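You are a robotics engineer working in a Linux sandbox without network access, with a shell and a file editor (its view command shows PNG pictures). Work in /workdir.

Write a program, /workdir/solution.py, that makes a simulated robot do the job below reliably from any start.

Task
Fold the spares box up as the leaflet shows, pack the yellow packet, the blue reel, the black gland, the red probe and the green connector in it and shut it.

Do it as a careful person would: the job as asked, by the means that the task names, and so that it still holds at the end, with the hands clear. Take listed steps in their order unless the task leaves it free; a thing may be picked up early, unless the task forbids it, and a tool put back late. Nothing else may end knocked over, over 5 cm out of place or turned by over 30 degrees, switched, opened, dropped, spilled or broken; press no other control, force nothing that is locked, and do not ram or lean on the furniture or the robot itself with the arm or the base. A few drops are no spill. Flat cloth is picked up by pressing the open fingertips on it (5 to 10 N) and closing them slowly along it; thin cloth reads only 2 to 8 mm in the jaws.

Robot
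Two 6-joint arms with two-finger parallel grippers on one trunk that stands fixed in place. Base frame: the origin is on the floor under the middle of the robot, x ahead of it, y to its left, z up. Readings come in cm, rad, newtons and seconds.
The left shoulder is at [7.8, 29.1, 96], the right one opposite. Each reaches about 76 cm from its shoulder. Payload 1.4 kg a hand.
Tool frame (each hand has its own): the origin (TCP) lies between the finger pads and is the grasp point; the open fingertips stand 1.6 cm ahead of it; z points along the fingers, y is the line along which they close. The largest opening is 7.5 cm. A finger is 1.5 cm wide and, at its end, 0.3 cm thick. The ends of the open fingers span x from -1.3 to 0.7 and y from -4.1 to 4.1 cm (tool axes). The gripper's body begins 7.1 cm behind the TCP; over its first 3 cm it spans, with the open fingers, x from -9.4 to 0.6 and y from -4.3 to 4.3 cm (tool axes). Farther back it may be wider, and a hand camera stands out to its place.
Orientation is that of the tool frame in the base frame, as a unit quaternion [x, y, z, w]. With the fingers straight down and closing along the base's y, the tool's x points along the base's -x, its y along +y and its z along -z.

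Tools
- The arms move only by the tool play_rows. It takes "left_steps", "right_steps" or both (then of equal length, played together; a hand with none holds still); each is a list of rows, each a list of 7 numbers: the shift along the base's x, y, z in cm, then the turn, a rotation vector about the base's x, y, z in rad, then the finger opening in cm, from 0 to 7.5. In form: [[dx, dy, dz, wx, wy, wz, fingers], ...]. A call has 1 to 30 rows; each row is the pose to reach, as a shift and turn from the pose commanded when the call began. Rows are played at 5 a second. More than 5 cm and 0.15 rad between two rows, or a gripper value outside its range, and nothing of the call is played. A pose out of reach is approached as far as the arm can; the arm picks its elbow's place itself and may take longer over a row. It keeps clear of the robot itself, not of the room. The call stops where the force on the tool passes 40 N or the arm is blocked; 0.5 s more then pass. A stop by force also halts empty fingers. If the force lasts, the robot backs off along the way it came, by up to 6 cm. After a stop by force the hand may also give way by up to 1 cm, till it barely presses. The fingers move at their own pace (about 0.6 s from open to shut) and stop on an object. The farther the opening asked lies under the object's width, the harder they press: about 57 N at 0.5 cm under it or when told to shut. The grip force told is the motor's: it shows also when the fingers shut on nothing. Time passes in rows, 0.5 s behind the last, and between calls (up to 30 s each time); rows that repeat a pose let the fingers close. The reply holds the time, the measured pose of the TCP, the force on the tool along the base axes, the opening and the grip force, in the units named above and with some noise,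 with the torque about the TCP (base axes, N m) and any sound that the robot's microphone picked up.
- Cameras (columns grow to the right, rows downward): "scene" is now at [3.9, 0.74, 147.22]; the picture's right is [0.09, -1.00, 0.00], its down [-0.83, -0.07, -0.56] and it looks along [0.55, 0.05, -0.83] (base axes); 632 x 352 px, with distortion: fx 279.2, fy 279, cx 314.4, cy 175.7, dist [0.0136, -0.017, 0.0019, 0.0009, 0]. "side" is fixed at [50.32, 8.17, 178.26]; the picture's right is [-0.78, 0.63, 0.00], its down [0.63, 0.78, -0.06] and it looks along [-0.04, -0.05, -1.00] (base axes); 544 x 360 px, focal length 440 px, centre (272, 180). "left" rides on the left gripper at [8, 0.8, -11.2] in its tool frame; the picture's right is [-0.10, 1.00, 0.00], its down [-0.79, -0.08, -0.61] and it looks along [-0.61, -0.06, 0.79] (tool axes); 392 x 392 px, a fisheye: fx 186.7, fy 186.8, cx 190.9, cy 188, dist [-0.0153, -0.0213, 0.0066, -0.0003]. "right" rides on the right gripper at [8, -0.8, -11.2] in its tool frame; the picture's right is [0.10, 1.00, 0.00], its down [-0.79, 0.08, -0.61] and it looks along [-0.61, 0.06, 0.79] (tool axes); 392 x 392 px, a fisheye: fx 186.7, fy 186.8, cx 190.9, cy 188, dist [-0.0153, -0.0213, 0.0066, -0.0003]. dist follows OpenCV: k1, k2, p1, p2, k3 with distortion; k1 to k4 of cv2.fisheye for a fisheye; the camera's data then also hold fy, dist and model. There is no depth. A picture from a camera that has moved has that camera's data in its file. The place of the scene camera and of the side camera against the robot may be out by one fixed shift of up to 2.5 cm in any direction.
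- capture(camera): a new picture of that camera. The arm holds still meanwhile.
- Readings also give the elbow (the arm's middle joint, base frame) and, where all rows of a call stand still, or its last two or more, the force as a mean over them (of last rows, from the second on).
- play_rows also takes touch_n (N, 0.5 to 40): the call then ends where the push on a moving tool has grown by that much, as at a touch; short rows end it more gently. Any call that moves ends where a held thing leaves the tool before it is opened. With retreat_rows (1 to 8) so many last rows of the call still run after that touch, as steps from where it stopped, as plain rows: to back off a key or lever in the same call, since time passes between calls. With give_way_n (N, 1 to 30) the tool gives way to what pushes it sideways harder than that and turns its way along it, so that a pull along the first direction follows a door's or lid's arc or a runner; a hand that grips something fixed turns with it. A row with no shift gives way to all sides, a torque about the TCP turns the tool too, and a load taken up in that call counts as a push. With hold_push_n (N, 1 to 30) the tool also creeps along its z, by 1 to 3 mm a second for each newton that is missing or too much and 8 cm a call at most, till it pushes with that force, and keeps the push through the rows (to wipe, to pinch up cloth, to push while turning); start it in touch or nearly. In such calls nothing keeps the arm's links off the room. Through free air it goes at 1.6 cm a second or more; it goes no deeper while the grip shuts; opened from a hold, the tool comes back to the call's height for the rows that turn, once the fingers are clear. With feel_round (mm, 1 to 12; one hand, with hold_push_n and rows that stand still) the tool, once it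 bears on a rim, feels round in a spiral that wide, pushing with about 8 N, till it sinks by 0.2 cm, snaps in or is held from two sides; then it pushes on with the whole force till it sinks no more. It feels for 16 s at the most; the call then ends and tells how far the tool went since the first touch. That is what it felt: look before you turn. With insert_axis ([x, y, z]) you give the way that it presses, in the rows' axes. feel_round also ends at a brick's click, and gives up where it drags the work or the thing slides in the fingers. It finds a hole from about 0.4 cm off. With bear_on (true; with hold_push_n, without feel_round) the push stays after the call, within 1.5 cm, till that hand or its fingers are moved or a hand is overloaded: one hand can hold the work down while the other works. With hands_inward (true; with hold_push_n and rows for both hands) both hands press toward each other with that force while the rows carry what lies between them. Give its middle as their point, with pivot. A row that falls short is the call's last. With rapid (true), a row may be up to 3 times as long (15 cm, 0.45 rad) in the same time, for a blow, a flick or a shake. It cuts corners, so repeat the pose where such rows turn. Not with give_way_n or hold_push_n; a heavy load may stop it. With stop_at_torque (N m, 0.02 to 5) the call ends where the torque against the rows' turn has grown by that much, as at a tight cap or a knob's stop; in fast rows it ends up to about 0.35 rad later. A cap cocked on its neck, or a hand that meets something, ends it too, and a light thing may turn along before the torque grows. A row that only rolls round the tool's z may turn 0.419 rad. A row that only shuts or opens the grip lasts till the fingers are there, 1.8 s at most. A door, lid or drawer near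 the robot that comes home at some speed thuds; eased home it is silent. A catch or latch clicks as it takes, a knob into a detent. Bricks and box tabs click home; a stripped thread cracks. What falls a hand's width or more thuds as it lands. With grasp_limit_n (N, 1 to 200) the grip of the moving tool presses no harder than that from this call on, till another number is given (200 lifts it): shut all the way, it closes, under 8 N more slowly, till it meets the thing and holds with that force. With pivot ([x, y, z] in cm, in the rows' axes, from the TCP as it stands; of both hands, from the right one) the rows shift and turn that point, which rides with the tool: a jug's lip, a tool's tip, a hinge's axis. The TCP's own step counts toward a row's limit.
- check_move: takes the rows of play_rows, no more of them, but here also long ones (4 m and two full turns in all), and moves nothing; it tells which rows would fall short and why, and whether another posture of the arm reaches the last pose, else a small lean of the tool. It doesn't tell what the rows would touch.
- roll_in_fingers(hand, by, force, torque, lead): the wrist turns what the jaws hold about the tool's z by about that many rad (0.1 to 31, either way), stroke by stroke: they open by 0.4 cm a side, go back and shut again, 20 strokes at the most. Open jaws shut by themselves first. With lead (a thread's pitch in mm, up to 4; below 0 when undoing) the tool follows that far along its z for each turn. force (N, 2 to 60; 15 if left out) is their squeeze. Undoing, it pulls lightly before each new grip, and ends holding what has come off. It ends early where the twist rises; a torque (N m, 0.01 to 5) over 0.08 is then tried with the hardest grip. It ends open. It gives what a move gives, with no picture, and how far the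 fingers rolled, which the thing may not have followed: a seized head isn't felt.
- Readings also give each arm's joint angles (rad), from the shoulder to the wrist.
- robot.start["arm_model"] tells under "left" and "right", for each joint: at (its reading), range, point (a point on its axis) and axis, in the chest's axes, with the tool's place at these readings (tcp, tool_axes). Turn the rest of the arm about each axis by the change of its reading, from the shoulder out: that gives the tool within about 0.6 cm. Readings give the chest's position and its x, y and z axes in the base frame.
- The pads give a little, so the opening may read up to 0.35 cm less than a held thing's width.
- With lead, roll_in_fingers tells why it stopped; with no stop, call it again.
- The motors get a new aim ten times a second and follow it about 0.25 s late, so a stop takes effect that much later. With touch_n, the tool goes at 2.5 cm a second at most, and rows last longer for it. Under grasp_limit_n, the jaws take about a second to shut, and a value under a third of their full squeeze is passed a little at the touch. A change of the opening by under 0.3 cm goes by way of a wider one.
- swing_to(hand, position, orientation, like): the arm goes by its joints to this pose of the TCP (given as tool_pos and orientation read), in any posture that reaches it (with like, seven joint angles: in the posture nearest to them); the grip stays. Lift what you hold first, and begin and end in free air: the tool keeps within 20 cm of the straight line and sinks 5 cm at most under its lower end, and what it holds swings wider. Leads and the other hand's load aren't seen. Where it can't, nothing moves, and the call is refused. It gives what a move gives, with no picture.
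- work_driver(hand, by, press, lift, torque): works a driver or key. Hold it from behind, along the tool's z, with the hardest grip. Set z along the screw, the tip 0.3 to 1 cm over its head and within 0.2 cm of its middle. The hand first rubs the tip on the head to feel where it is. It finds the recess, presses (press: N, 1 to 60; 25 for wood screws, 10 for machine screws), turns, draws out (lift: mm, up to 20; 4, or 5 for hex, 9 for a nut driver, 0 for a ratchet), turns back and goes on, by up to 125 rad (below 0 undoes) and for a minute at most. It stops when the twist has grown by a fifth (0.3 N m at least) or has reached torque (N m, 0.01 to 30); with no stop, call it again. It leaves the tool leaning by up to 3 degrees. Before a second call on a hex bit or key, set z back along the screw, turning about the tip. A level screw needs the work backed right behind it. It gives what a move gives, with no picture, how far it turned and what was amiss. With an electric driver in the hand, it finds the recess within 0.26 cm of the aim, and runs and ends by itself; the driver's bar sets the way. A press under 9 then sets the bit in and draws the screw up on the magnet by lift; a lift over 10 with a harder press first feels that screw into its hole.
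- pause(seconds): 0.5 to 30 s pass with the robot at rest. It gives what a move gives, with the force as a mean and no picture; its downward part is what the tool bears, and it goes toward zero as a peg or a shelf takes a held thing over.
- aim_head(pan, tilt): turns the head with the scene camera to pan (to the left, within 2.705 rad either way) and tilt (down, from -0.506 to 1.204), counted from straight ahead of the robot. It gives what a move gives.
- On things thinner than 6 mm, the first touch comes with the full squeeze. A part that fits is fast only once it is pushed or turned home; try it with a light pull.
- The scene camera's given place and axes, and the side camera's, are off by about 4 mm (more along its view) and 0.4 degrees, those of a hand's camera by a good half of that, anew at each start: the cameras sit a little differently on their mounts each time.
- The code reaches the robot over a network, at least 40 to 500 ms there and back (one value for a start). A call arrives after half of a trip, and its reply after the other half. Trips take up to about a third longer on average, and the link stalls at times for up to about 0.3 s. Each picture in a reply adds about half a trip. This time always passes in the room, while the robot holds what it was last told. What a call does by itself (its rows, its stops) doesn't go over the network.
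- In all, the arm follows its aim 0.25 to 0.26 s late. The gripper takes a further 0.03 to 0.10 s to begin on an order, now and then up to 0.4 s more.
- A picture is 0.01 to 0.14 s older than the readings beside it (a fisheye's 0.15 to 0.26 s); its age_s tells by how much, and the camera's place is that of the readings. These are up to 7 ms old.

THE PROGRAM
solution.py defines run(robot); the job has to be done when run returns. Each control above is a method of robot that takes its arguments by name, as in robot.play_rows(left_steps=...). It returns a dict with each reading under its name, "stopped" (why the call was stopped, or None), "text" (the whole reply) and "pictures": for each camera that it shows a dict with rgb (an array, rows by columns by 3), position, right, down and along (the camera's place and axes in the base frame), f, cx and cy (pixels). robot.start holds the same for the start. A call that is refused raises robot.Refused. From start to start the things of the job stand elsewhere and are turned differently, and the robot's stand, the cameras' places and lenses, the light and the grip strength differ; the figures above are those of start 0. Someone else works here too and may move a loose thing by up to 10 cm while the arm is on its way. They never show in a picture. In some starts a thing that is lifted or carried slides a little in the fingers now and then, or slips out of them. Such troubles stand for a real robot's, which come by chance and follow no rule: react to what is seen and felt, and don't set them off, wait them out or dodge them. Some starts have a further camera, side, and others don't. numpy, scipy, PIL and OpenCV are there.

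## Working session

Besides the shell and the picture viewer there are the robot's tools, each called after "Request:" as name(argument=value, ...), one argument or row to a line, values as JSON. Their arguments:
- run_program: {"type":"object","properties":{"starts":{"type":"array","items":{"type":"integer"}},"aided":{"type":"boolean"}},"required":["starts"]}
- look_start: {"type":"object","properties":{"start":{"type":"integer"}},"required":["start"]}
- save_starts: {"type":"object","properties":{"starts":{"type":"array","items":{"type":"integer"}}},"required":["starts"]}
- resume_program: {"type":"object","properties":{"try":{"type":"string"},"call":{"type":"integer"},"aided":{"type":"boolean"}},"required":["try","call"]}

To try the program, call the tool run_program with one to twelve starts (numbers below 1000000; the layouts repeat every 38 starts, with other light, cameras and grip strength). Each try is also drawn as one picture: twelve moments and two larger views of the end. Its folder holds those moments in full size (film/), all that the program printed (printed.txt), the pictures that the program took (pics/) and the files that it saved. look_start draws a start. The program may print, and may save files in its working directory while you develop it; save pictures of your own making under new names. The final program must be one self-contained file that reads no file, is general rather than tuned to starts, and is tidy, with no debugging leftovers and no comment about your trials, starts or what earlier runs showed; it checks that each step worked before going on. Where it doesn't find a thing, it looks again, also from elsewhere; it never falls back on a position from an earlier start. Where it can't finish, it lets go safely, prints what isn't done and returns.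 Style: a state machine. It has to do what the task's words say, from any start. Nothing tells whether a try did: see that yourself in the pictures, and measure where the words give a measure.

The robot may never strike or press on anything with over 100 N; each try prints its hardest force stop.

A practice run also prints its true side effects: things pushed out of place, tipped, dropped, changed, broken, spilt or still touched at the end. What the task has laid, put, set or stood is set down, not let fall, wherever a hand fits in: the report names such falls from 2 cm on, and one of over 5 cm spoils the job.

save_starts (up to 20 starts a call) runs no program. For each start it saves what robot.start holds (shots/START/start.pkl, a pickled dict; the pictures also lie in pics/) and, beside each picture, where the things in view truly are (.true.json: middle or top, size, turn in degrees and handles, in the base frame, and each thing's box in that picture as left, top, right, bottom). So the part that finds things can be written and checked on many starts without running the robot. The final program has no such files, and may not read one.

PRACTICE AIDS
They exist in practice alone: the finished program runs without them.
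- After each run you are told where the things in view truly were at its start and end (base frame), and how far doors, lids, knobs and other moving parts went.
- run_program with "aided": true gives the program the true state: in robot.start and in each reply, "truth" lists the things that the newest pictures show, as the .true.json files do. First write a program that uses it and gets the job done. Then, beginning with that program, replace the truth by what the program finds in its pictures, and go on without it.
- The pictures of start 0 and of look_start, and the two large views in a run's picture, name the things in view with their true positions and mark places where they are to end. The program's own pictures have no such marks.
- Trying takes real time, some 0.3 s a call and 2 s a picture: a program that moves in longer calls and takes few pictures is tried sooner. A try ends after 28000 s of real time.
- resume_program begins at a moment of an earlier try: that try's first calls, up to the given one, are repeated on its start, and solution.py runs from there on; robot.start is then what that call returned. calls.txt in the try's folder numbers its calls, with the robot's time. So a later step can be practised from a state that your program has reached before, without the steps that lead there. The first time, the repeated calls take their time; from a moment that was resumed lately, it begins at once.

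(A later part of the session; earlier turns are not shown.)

```bash
cd /workdir && ls && cat pr.sh && ls tries* 2>/dev/null | tail -20
```

```text
an1.py
an10.py
an11.py
an12.py
an13.py
an14.py
an15.py
an16.py
an2.py
an3.py
an4.py
an5.py
an6.py
an7.py
an8.py
an9.py
avg.npy
build.sh
cal
e1.py
f0.txt
f1.txt
f_14.txt
f_15.txt
f_8.txt
fake.py
fing.py
mk.sh
mt.py
mv.py
ov.py
p
pics
pr.sh
pt.py
pt2.py
pv.py
q1.py
q2.py
q3.py
q4.py
q5.py
rect.py
runs
shots
snap
solution.py
src
st.py
start0
stt.py
sub.py
t1.py
t2.py
t3.py
tools.py
top.txt
tr.py
trace.pkl
v
var0
vis.py
x1.py
#!/bin/bash
# pr.sh RUN START [from-pattern]
grep -h . /workdir/runs/$1_start$2/printed.txt | grep -v "'taken: '\]" | sed -n "/${3:-.}/,\$p" | sed "s/ | fit.*//; s/ t0//" | cut -c1-${W:-170}
```

```bash
cd /workdir && cat p/7_hands.py
```

```text
# ------------------------------------------------------------------ handling

def along_panels(*steps, outside=0.0):
    """The point reached from the back wall's hinge by steps of (fold, length), then that far outside the last panel."""
    point, slope = vec(0, 7.15, CARD / 2), 0
    for fold, length in steps:
        slope += fold
        point = point + length * vec(0, cosd(slope), sind(slope))
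    return point + outside * vec(0, sind(slope), -cosd(slope))


WALL = 86       # the back wall's angle while the wings hook on the ears


class Hands:
    """What the hands do to the box and the parts. Points and directions are in the box frame."""

    def __init__(self, bench):
        self.bench, self.rig = bench, bench.rig
        self.sense = bench.sense
        self.front_arm, self.lid_arm = self.rig.arms[::int(self.sense)]

    @property
    def box(self):
        return self.bench.box

    def own_end(self, arm):
        return -Y if arm is self.front_arm else Y

    def inward(self, arm, tilt):
        """Fingers closing across the box and the hand leaning toward its own end, away from the other hand."""
        return facing(-bearing(self.own_end(arm)), tilt)

    def hold_down(self, arm, y, tilt=30):
        arm.press(self.box.way((0, y, CARD), self.inward(arm, tilt), 0, -20 * Z, vec(0.6, 0, TIP[2])))

    def drag(self, goal):
        """Slides the box to the goal under the fingertips of both hands."""
        boxes = [self.box.changed(blend(self.box.pose, goal, share)) for share in np.linspace(0, 1, 5)]
        angles, paths = self.box.angles, {}
        front_spots = (-3,) if max(angles.values()) > 60 else (-10, -4) if angles['wall top'] > 5 else (-15, -10, -4)
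        for arm, spots in ((self.front_arm, front_spots), (self.lid_arm, (22, 17))):
            def plan(y, tilt):
                points = [apply(box.pose, (0, y, CARD)) for box in boxes]
                R = facing(bearing(points[2] - arm.chain.shoulder), tilt)
                push = 8 * (0.55 * unit(points[-1] - points[0]) - Z)
                return [Way.to(points[0], R, 0, -8 * Z), *(Way.to(point, R, 0, push) for point in points[1:])]

            paths[arm] = arm.plan(plan, [(y, tilt) for tilt in (10, 20, 30, 40) for y in spots], 2)
            arm.travel(paths[arm][0].moved(6 * Z))
        self.rig.move({arm: [path[0].moved(Z)] for arm, path in paths.items()})
        self.rig.move({arm: [path[0].moved(-0.5 * Z), path[0]] for arm, path in paths.items()}, 0.5, grasp_limit_n=200)
        self.bench.box = boxes[2]
        self.rig.move(paths, 1.2, hold=1)
        ends = {arm: path[-1] for arm, path in paths.items()}
        for _ in range(3):
            lags = {arm: (path[-1].point - apply(arm.pose(path[-1].push), TIP)) * (1, 1, 0) for arm, path in paths.items()}
            if max(map(norm, lags.values())) < 0.3:
                break
            ends = {arm: replace(end, pose=pose(None, np.clip(lags[arm], -1, 1)) @ end.pose) for arm, end in ends.items()}
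            self.rig.move({arm: [end] for arm, end in ends.items()}, 0.6, hold=1)
        self.rig.move({arm: [Way(arm.pose()).moved(Z * z) for z in (0, 0.6, 1.5, 6)] for arm in paths})
        self.bench.box = boxes[-1]

    def pinch_up(self, arm, name, start):
        """Starts a crease: one fingertip holds the card down inside it while the other lifts the panel by its edge."""
        panel, flat, top = PANELS[name], start < (8 if name == 'wall top' else 13), 39 if name == 'wall top' else 48
        out, length = vec(*panel.out), panel.length
        edge = length * cosd(max(0, start - 6))
        inside = min(1.0 if name == 'wall top' else 0.8 if flat else 1.5, 6.7 - edge)
        wide, level, force = inside + edge + 0.75, -3.3 if flat else -1.5, 21 if flat else 19

        def poser(sign, lean, along):
            def way(tilt, gap, force=0, x=0, z=0, order=None):
                R = tool_axes(out * sind(tilt) - Z * cosd(tilt), sign * out) @ turn(Y, lean * max(tilt, 0) / top)
                point = panel.hinge + out * (x - inside) + np.cross(Z, out) * along + Z * (z + CARD / 2)
                inner_tip = vec(TIP[0] - 0.55 * np.sign(lean), -sign * (gap / 2 + 0.15), TIP[2])
                return self.box.way(point, R, gap if order is None else order, -force * Z, inner_tip)
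            return way

        def plan(*option):
            way = poser(*option)
            return [way(0, 7, z=6), way(level, 7, force), way(25, 5, 16), way(top, 4, 12), way(top, 4, z=2)]

        shifts = (0, -1.5, 1.5) if 'wing' in name else (0, -2, 2, -4, 4)
        options = sorted(product((1, -1), (0, -10, 10, -20, 20), shifts), key=lambda o: abs(o[1]) + 1.7 * abs(o[2]))
        way = poser(*arm.choose(plan, options, 2)[0])
        arm.travel(way(level, wide, z=6))
        arm.go(way(level, wide, z=3.2))
        arm.settle(way(level, wide, z=0.9))
        landing = way(level, wide, z=-0.6)
        arm.go(landing, step=0.5, hold=1)
        error = (apply(arm.pose(-3 * Z), landing.at) - way(level, wide).point) @ self.box.pose[:3, :3]
        way = partial(way, x=error @ out, z=error[2] - 0.12 * flat)
        arm.go(way(level, wide, force), step=0.6)

        def span(tilt, fold, inside=inside):
            if fold > 90 + tilt:
                return inside * sind(fold) / sind(fold - tilt)
            return inside * cosd(tilt) + length * cosd(fold - tilt) - 0.15

        shut = inside + length - 1.2 if flat else 0
        arm.go(way(level, span(level, start), force, order=shut), hold=3, grasp_limit_n=7)
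        if flat:
            tilts = (-3, -2.7, -2.4, -2.1, -1.8, -1.5, -1.2, -0.8, -0.4, 0, 1, 2, 3.5)
            arm.go(*(way(tilt, span(0, 0) - 0.15, force, order=shut) for tilt in tilts))
        gap = arm.gap
        arm.go(way(3.5 * flat, gap, force, order=shut), grasp_limit_n=11)
        inside_now = max(0, gap + 0.15 - length * cosd(start))
        ahead = bearing((inside_now + length * cosd(start), length * sind(start))) - level
        ways = []
        for tilt in np.linspace(3.5, top, 9)[1:]:
            fold = tilt + ahead + np.degrees(np.arcsin(min(1, inside_now * sind(tilt + ahead) / length)))
            ways.append(way(tilt, span(tilt, fold, inside_now), np.interp(tilt, (10, 50), (force, 11.5)), order=0.8 * shut))
        arm.go(*ways[:-1], arm.eased(ways[-1]), step=4, hold=1)
        gap, arm.trim = arm.gap, np.zeros(6)
        tip = apply(arm.pose(), way(top, gap).at) - way(top, gap, x=0).point
        way, wide = partial(way, x=tip @ self.box.pose[:3, :3] @ out), min(WIDE, max(gap + 1, 3 + inside))
        arm.go(way(top, gap, 3, order=gap + 0.5), way(top, wide, z=0.5), way(top / 2, wide, z=2.7), way(top / 2, wide, z=7))

    def bear_on(self, panel, hinge, fold, R, moment):
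        """The waypoint at which the shut fingers bear on a panel's outside, folded that far, with that moment in N cm."""
        out = vec(*panel.out)
        radial, normal = out * cosd(fold) + Z * sind(fold), Z * cosd(fold) - out * sind(fold)
        edge, corners = hinge + radial * panel.length, FINGERS[:32] @ R.T
        if fold > 90:
            point = edge - radial * 1.3 - normal * ((corners @ normal).max() + CARD / 2)
            return self.box.way(point, R, 0, normal * moment / (panel.length - 1.3))
        depth = min(1.3, edge[2] - 0.45)
        corners = corners[corners[:, 2] <= depth + 0.1]
        point = edge - Z * depth + out * (((corners - Z * depth) @ normal).max() + CARD / 2) / sind(fold)
        slope = min(90 - fold, 30)
        lever = (panel.length - 1.3 * (fold / 90) ** 4) * sind(fold + slope)
        return self.box.way(point, R, 0, (Z * sind(slope) - out * cosd(slope)) * moment / lever)

    def push_over(self, arm, name, top, moment, force=0):
        """Folds a started panel to that angle, from where it springs back. Beyond 135 degrees it is pressed down."""
        panel, start = PANELS[name], max(15, self.box.angles[name])
        out = vec(*panel.out)
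        away = self.own_end(arm) * abs(out[0]) + self.sense * X * abs(out[1])
        hinge = panel.hinge + away * (3 if 'side' in name else 0.5)
        outward, aside = np.array([out, self.own_end(arm)]) @ self.box.pose[:3, :3].T
        steep = min(top, 135)

        def turned(tilt, lean, roll):
            R = tool_axes(-Z - out * np.tan(np.radians(tilt)) - away * np.tan(np.radians(lean)), np.cross(out, Z))
            return R @ turn(Z, roll)

        def plan(*option):
            at = partial(self.bear_on, panel, hinge, R=turned(*option))
            ways = [at(fold, moment=moment * min(1, (fold - start + 5) / 40) * (0.5 + fold / 260))
                    for fold in np.linspace(start, steep, 10)]
            down = force * unit(-Z - outward * np.tan(np.radians(90 - top / 2)))
            ways += [replace(at(135 + (top - 135) * share, moment=0), push=ways[9].push * (1 - share) + down * share)
                     for share in (0.5, 1) if force]
            back = [at(steep, moment=0.6 * moment)]
            back += [at(fold, moment=0).moved(0.3 * Z) for fold in np.linspace(steep, 0.57 * top - 3, 4)[1:]]
            return [ways[0].moved(1.5 * outward + Z * z) for z in (8, 0.7, 0)] + ways + back + [back[-1].moved(5 * Z + outward + 3 * aside)]

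        if out[0]:
            options = sorted(product((0, 10, -10), (18, 28, 8), range(-150, 181, 30)),
                             key=lambda o: abs(abs(o[2]) - 90) / 30 + abs(o[0] - 4) / 10 + abs(o[1] - 20) / 12)
        else:
            options = product((25, 12, 0), (0, 15, 30), (90, -90))
        options = [option for option in options if (FINGERS[:32] @ turned(*option).T @ -out).max() < 1.25]
        ways = [arm.eased(way) for way in arm.plan(plan, options, 0.9)]
        arm.travel(ways[0])
        arm.settle(ways[1])
        if force:
            arm.go(*ways[2:10], step=1)
            arm.settle(ways[10], 0.06)
            arm.go(*ways[11:-5], step=1, hold=1)
            self.rig.pause(8)
        else:
            arm.go(*ways[2:-5], step=1)
            arm.settle(ways[-6], 0.1)
        arm.trim = np.zeros(6)
        arm.go(*ways[-5:], step=1.5)

    def fold_ear(self, arm, name):
        """Swings an ear in with the fingertips and then squeezes it against its side."""
        sx, sy = np.sign(PANELS[name].hinge[:2])
        out, start = sx * X, min(self.box.angles[name], 60)
        outer = -np.sign(self.inward(arm, 0)[:, 1] @ out)

        def turned(lean, tilt, roll):
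            R = turn(np.cross(out, Z), -tilt) @ self.inward(arm, lean)
            return R @ turn(Z, roll * np.sign(-R[:, 1] @ out))

        def overhang(option):
            return (FINGERS[:72] @ turned(*option[:3]).T @ -out).max()

        def plan(lean, tilt, roll, last_tilt):
            def swing(fold, radius, off, gap=0, push=1.5, up=0):
                share = np.clip((fold - 35) / 55, 0, 1)
                radial, normal = vec(-sx * sind(fold), sy * cosd(fold), 0), vec(sx * cosd(fold), sy * sind(fold), 0)
                return self.box.way(vec(9.15 * sx, 6.83 * sy, 1.2 + share + up) + radial * radius + normal * off,
                                    turned(lean, tilt + (last_tilt - tilt) * share, roll * (1 - share)), gap,
                                    -normal * push, TIP + Y * outer * gap / 2)

            def astride(gap, y, x=0, up=0):
                return self.box.way((sx * (9.45 - gap / 2 - x), sy * y, 2.2 + up), turned(lean, last_tilt, 0), gap)

            return [swing(start, 4.7, 2.4, 0, 0, 5.5), swing(start, 4.7, 2.4, 0, 0),
                    *(swing(fold, np.interp(fold, (0, 50), (4.8, 4.4)), 0.7) for fold in np.linspace(start, max(start, 50), 5)),
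                    swing(70, 4.2, 0.8, 3), swing(90, 4.1, 1, 5.7), swing(110, 4.1, 0.8, 5.3), swing(130, 4, 0.6, 3.9),
                    astride(2.6, 3.8), astride(0.9, 3.5),
                    astride(0.9, 3.5, 0.6), astride(2.2, 3.8, 0.7), astride(3.3, 4.8, 0.7), astride(3.8, 6.2, 0.7),
                    astride(3.8, 7.5, 0.6), astride(3.8, 8.8, 0.3), astride(3.8, 9, 0, 4.5)]

        options = [option for option in product((30, 22), (20, 12, 5, -3), (0, 30, 60, 90), (0, -8, 8))
                   if overhang(option) < 0.8 and (option[0] == 30 or option[1] == 20)]
        options.sort(key=lambda option: max(overhang(option), 0.62) + option[2] / 3000 + abs(option[3]) / 100)
        ways = arm.plan(plan, options, 1.2)
        arm.travel(ways[0])
        arm.settle(ways[1])
        arm.go(*ways[2:13], step=1.3, hold=6, ramp=True, grasp_limit_n=25)
        arm.go(*ways[13:], step=1.5, ramp=True)

    def at_front(self, y, z, tilt=0, gap=0, push=(0, 0, 0), x=4):
        """A waypoint of the inner fingertip at the front wall, the hand leaning toward the robot."""
        R = tool_axes(Y * sind(tilt) - Z * cosd(tilt), -self.sense * Y) @ turn(Y, -25)
        return self.box.way((x * self.sense, y, z), R, gap, push, TIP - Y * self.sense * (gap / 2 + 0.15))

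    def fingertips(self, arm):
        return apply(inverse(self.box.pose) @ arm.pose(), TIP)

    def roll_front(self):
        """Raises the front wall and rolls the inner wall over the ears, ending with both between the pads."""
        arm, way = self.front_arm, self.at_front
        if self.box.angles['front wall'] < 20:
            arm.travel(way(-20, 6, 35))
            arm.go(way(-19.5, 0.7, 35), step=1.5, hold=1)
            ways = [way(-16.5, 0.7, 35)]
            ways += [way(-7.15 - reach * cosd(fold), 0.14 + reach * sind(fold), 35, gap, vec(0, sind(fold), cosd(fold)) * 1.5)
                     for fold, reach, gap in ((15, 8.8, 0), (30, 8.5, 0), (45, 8.2, 0), (60, 8, 1.5), (75, 8, 2.5), (90, 8, 3.5))]
            ways += [way(-5.5, 7.8, 35, 4.6, (0, 2, -0.5)), way(-4.6, 7.2, 35, 5.4, (0, 1.3, -2.5)),
                     way(-3.5, 6.4, 35, 5.15, -4.5 * Z), way(-3.45, 5.4, 33, 5, -6 * Z), way(-3.45, 4.5, 26, 4.6, -7 * Z),
                     way(-3.55, 3.55, 17, 4.1, -7 * Z)]
        else:
            # The wall has sprung back half rolled: the outer finger stands it up again.
            arm.travel(way(-10, 13, 42, 5.5))
            arm.go(way(-10, 7, 42, 5.5), way(-6.5, 7.2, 42, 5.5, (0, 2, 0)), step=1.2)
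            arm.settle(way(-4.2, 6.8, 40, 4.4, (0, 5, 0)), 0.08)
            ways = [way(-4.2, 5.2, 30, 3.7, (0, 3, -3)), way(-4.1, 3.7, 18, 3.4, (0, 1, -5))]
        arm.follow(*ways, step=1.2, ramp=True, hold=1, grasp_limit_n=200)
        self.note('rolled')
        gap = min(3.75, ways[-1].gap)
        for inward, down in ((0, 8), (-3, 12), (3, 12), (-5, 16), (4, 16), (0, 22)):
            arm.follow(way(gap - 7.35, 2.4, 8, gap, (0, inward, -down)), step=1, hold=1)
            self.note(f'down {inward} {down}')
            if self.fingertips(arm)[2] < 2.8:
                break
        arm.follow(way(-4.7, 1.6, -2, 2.6, -3.5 * Z), step=1.2, ramp=True)
        arm.trim = np.zeros(6)

    def lock_front(self):
        """Squeezes the inner wall's foot up to the slots, has the other hand press it down into them and lets go."""
        arm, presser, way = self.front_arm, self.lid_arm, self.at_front

        def squeeze(tilt=0, gap=1.1):
            arm.follow(replace(way(-6.05, 1.15, tilt, gap), gap=0), step=0.5, hold=4)

        if arm.gap < 4.3:
            squeeze(-8, 1.7)
            squeeze()
            self.note('squeezed')
        if (width := arm.gap) < 1.2:
            # The pads now hold so loosely that the inner wall can slide down between them.
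            arm.follow(way(-6.25, 1.15, 0, width), hold=4)
            self.note('relaxed')
        if width < 1.2 and self.rig.clicks < 2:
            presser.rise()
            middle = apply(inverse(self.box.pose) @ arm.pose(), TIP - 4.8 * Z)[1]

            def plan(x, tilt, lean, azimuth):
                ridge = self.box.way((x * self.sense, middle + 0.55, 5.55), facing(azimuth * self.sense - 90, tilt, lean * self.sense),
                                     0, (0, -3, -22), vec(-0.4, 0, TIP[2]))
                return [ridge.moved(8 * Z), ridge]

            presser.press(presser.plan(plan, product((-7.5, -6.5), (28, 33), (10, 18, 0), (-25, -10)))[1])
            self.note('pressed')
            for _ in range(3):
                if self.rig.clicks >= 2:
                    break
                arm.follow(way(-6.25, 1.0, 0, width, -12 * Z), step=0.8, hold=3)
                self.note('dragged')
                if self.rig.clicks < 2:
                    arm.follow(way(-6.25, 1.6, 0, width + 0.4), step=0.8, hold=2)
                    squeeze()
                    arm.follow(way(-6.25, 1.15, 0, width), hold=3)
        for x, z in ((4, 2), (4, 2), (4.3, 2.6), (7, 9)):
            arm.go(way(-3.5, z, 0, 6.5, x=x), step=2)
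        self.note('let go')

    def press_wall_top(self):
        """Drives the inner wall's tabs home from above."""
        self.front_arm.press(self.at_front(-6.45, 5.55, 5, push=-25 * Z, x=0))
        self.front_arm.rise()

    def behind(self, point, tilt, push=(0, 0, 0)):
        """A waypoint of the lid hand's leading fingertip, the hand leaning away from the box."""
        R = tool_axes(-Y * sind(tilt) - Z * cosd(tilt), -self.sense * Y) @ turn(Y, -18)
        return self.box.way(point, R, 0, push, TIP + Y * self.sense * 0.15)

    def lift_lid(self):
        """Takes the flap between the pads and lifts the lid by it, so that it springs back clear of the table."""
        arm, angles = self.lid_arm, self.box.angles

        def way(wall, lid, gap=0.0, along=1.7, force=0.0):
            flap = angles['flap'] - wall / 8
            R = self.behind(np.zeros(3), 90 - wall - lid - flap).pose[:3, :3]
            push = self.box.pose[:3, :3] @ vec(0, -sind(wall + lid), cosd(wall + lid)) * force
            return Way.to(apply(self.box.pose, along_panels((wall, 5.12), (lid, 13.3), (flap, along))), R, gap, push)

        start = max(0, angles['back wall']), max(0, angles['lid'])
        arm.travel(way(*start, 3.2, 8))
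        arm.settle(way(*start, 3.2, 5.5))
        arm.go(way(*start, 3.2), step=1.2, hold=1)
        arm.grip(0, hold=4, grasp_limit_n=20)
        folds = [fold for fold in ((10, 4), (22, 9), (35, 14), (48, 20)) if sum(fold) > sum(start)]
        arm.follow(*(way(*fold, force=1.5) for fold in folds), step=1.5, hold=8)
        self.note('lifted')
        arm.follow(way(35, 14, force=1), way(22, 8), step=1.5)
        arm.go(way(20, 7, 3.2), way(20, 7, 3.2, 8), step=1.5)

    def on_lid(self, wall, lid, along, force, forward=0.0):
        """The waypoint at which the lid hand bears on the lid's outside, that far from its hinge."""
        slope = wall + lid
        point = along_panels((wall, 5.12), (lid, along), outside=np.interp(slope, (30, 70), (0.8, 0.2)))
        return self.behind(point, np.interp(slope, (30, 90, 150), (48, 42, 32)),
                           force * vec(0, -sind(slope), cosd(slope)) - forward * Y)

    def on_flap(self, lid, flap, along, force, lift=0.0, off=0.0):
        """The waypoint at which the front hand bears on the flap's outside while the back wall stands."""
        slope = WALL + lid + flap
        _, y, z = along_panels((WALL, 5.12), (lid, 13.3), (flap, along), outside=0.2 + off)
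        return self.at_front(y, z, 42, 0, force * vec(0, -sind(slope), cosd(slope)) + lift * Z, x=0)

    def swing_lid(self, last):
        """Sets the lid hand behind the lid and pushes it up until it slopes that much."""
        pusher, back = self.lid_arm, self.box.pose[:3, 1]
        wall, lid = self.box.angles['back wall'], self.box.angles['lid']
        start = self.on_lid(wall, lid, 12, 0)
        pusher.travel(start.moved(5 * back + 6 * Z))
        folds = ((25, 8, 12, 1), (38, 12, 12, 1), (50, 15, 12, 1), (65, 22, 10, 1.5), (78, 30, 8, 2), (85, 40, 6.5, 2.5),
                 (87, 50, 6.5, 3), (WALL, 57, 6.5, 3))
        pusher.go(start.moved(4 * back), start,
                  *(self.on_lid(*fold) for fold in folds if wall + lid < sum(fold[:2]) <= last), step=1.5, grasp_limit_n=200)

    def raise_lid(self):
        """Stands the back wall and the lid up, and lets them spring back."""
        self.swing_lid(110)
        self.rig.pause(3)
        self.note('raised')
        last = self.on_lid(30, 6, 12, 0)
        self.lid_arm.go(self.on_lid(65, 22, 10, 1), self.on_lid(48, 14, 12, 0), last, last.moved(4 * self.box.pose[:3, 1]),
                        last.moved(5 * self.box.pose[:3, 1] + 6 * Z), step=2)

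    def lower_lid(self):
        """Swings the lid over until the wings are in and the flap hangs before the front wall, and holds it there."""
        holder, pusher = self.front_arm, self.lid_arm
        holder.press(self.at_front(-6.3, 5.45, 50, push=(0, 1, -9), x=0))
        self.swing_lid(WALL + 57)
        holder.trim, holder.pressing = np.zeros(6), None
        holder.go(*(self.at_front(y, z, 50, x=0) for y, z in ((-6.3, 5.9), (-7.5, 6.5), (-11.5, 8), (-12, 12))), step=1.5)
        pusher.go(self.on_lid(WALL, 62, 6.5, 3))
        pusher.settle(self.on_lid(WALL, 66, 6.5, 3), 0.08)

    def tuck_flap(self):
        """Bends the flap in over the front wall while the lid comes down, and presses the lid home."""
        tucker, pusher, rest = self.front_arm, self.lid_arm, self.box.angles['flap']
        tucker.settle(self.on_flap(66, rest, 3.0, 0, off=1.5))

        def both(lid, flap, along, down=0.0):
            force = 0.36 * (flap - rest + 3) / along
            lift = 2.5 * min(1, force / 3)
            return (self.on_flap(lid, flap, along, force, lift),
                    self.on_lid(WALL, lid, 6.5, 3 + 2 * lift + down, 0.5 * force))

        def play(*steps):
            self.rig.move(dict(zip((tucker, pusher), zip(*(both(*step) for step in steps)))), 0.6, hold=1)

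        play(*((66, flap, np.interp(flap, (50, 105), (3.1, 2.7))) for flap in np.linspace(rest, 100, 6)), (69, 105, 2.7))
        tucker.settle(both(69, 105, 2.7)[0], 0.1)
        self.note('swept')
        play((73, 105, 2.7, 1), (77, 102, 2.6, 3), (81, 98, 2.0, 6))
        self.note('entered')
        tucker.trim = np.zeros(6)
        self.rig.move({tucker: [self.at_front(y, z, 42, x=0) for y, z in ((-6.3, 6.4), (-8, 7.2), (-11, 10))],
                       pusher: [self.on_lid(WALL, 85, 6.5, 8)]}, 0.7)
        self.note('released')
        pusher.trim = np.zeros(6)
        pusher.go(self.on_lid(88, 94, 6.5, 14), step=0.5, hold=4)
        self.note('home')
        pusher.rise()

    def note(self, tag):
        pass

    @staticmethod
    def grasp(part, place, heading, tilt):
        """The waypoints from which a part is looked at and at which the open fingers stand round it.
        The heading is counted from its length."""
        width = part.size[0] if part.round else abs(cosd(heading)) * part.size[1] + abs(sind(heading)) * part.size[0]
        R, slant = place[:3, :3] @ facing(heading, tilt), 0.6 * abs(sind(tilt))
        way = Way.to(apply(place, Z * (0.4 + slant)) + R[:, 2] * slant, R, min(WIDE, width + 2.2))
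        return [way.moved(5 * Z - 6 * R[:, 2], WIDE), way]

    def pick(self, arm, part, grip):
        """Looks at a part from close by and takes it up. Tells whether it is in the fingers."""
        for _ in range(2):
            expected = self.bench.places[part]
            above, way = self.grasp(part, expected, *grip)
            arm.travel(above)
            arm.go(above, hold=1)
            if not self.bench.locate(part, arm):
                return False
            above, way = self.grasp(part, self.bench.places[part], *grip)
            if arm.margin([above, way]) < 0:
                return False
            if norm(self.bench.places[part][:3, 3] - expected[:3, 3]) < 3:
                break
        arm.settle(way.moved(3 * Z))
        arm.go(way, step=1.2)
        arm.grip(0, hold=4, grasp_limit_n=30)
        arm.load = way
        return self.carry(arm, partial(arm.go, way.moved(3 * Z, 0), step=1.5))

    @staticmethod
    def carry(arm, move):
        """Makes a move with a part, going on if it only shifts in the fingers. Tells whether it is still held."""
        for _ in range(4):
            if arm.gap < 0.6 or move() is None:
                break
            arm.grip(0, hold=3)
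        if arm.gap < 0.6:
            arm.load = None
        return arm.load is not None

    def put(self, arm, way):
        """Carries the part just above what is in its path and sets it down. Tells whether it was held till then."""
        surface, path = self.box.surface(), np.linspace(apply(arm.pose(), TIP), way.point, 20)
        height = surface[cdist(surface[:, :2], path[:, :2]).min(1) < 9, 2].max(initial=TABLE + 2) + 2.5
        moves = (partial(arm.travel, way.moved(Z * (height - way.point[2]), 0), height),
                 partial(arm.settle, way.moved(2.6 * Z, 0)), partial(arm.go, way.moved(-0.1 * Z, 0), step=0.8, hold=1))
        if not all(self.carry(arm, move) for move in moves):
            return False
        gap, arm.load = arm.gap + 1, None
        arm.grip(gap, hold=2)
        arm.go(way.moved(Z * 3, gap), way.moved(Z * 8, gap), step=2)
        return True
```

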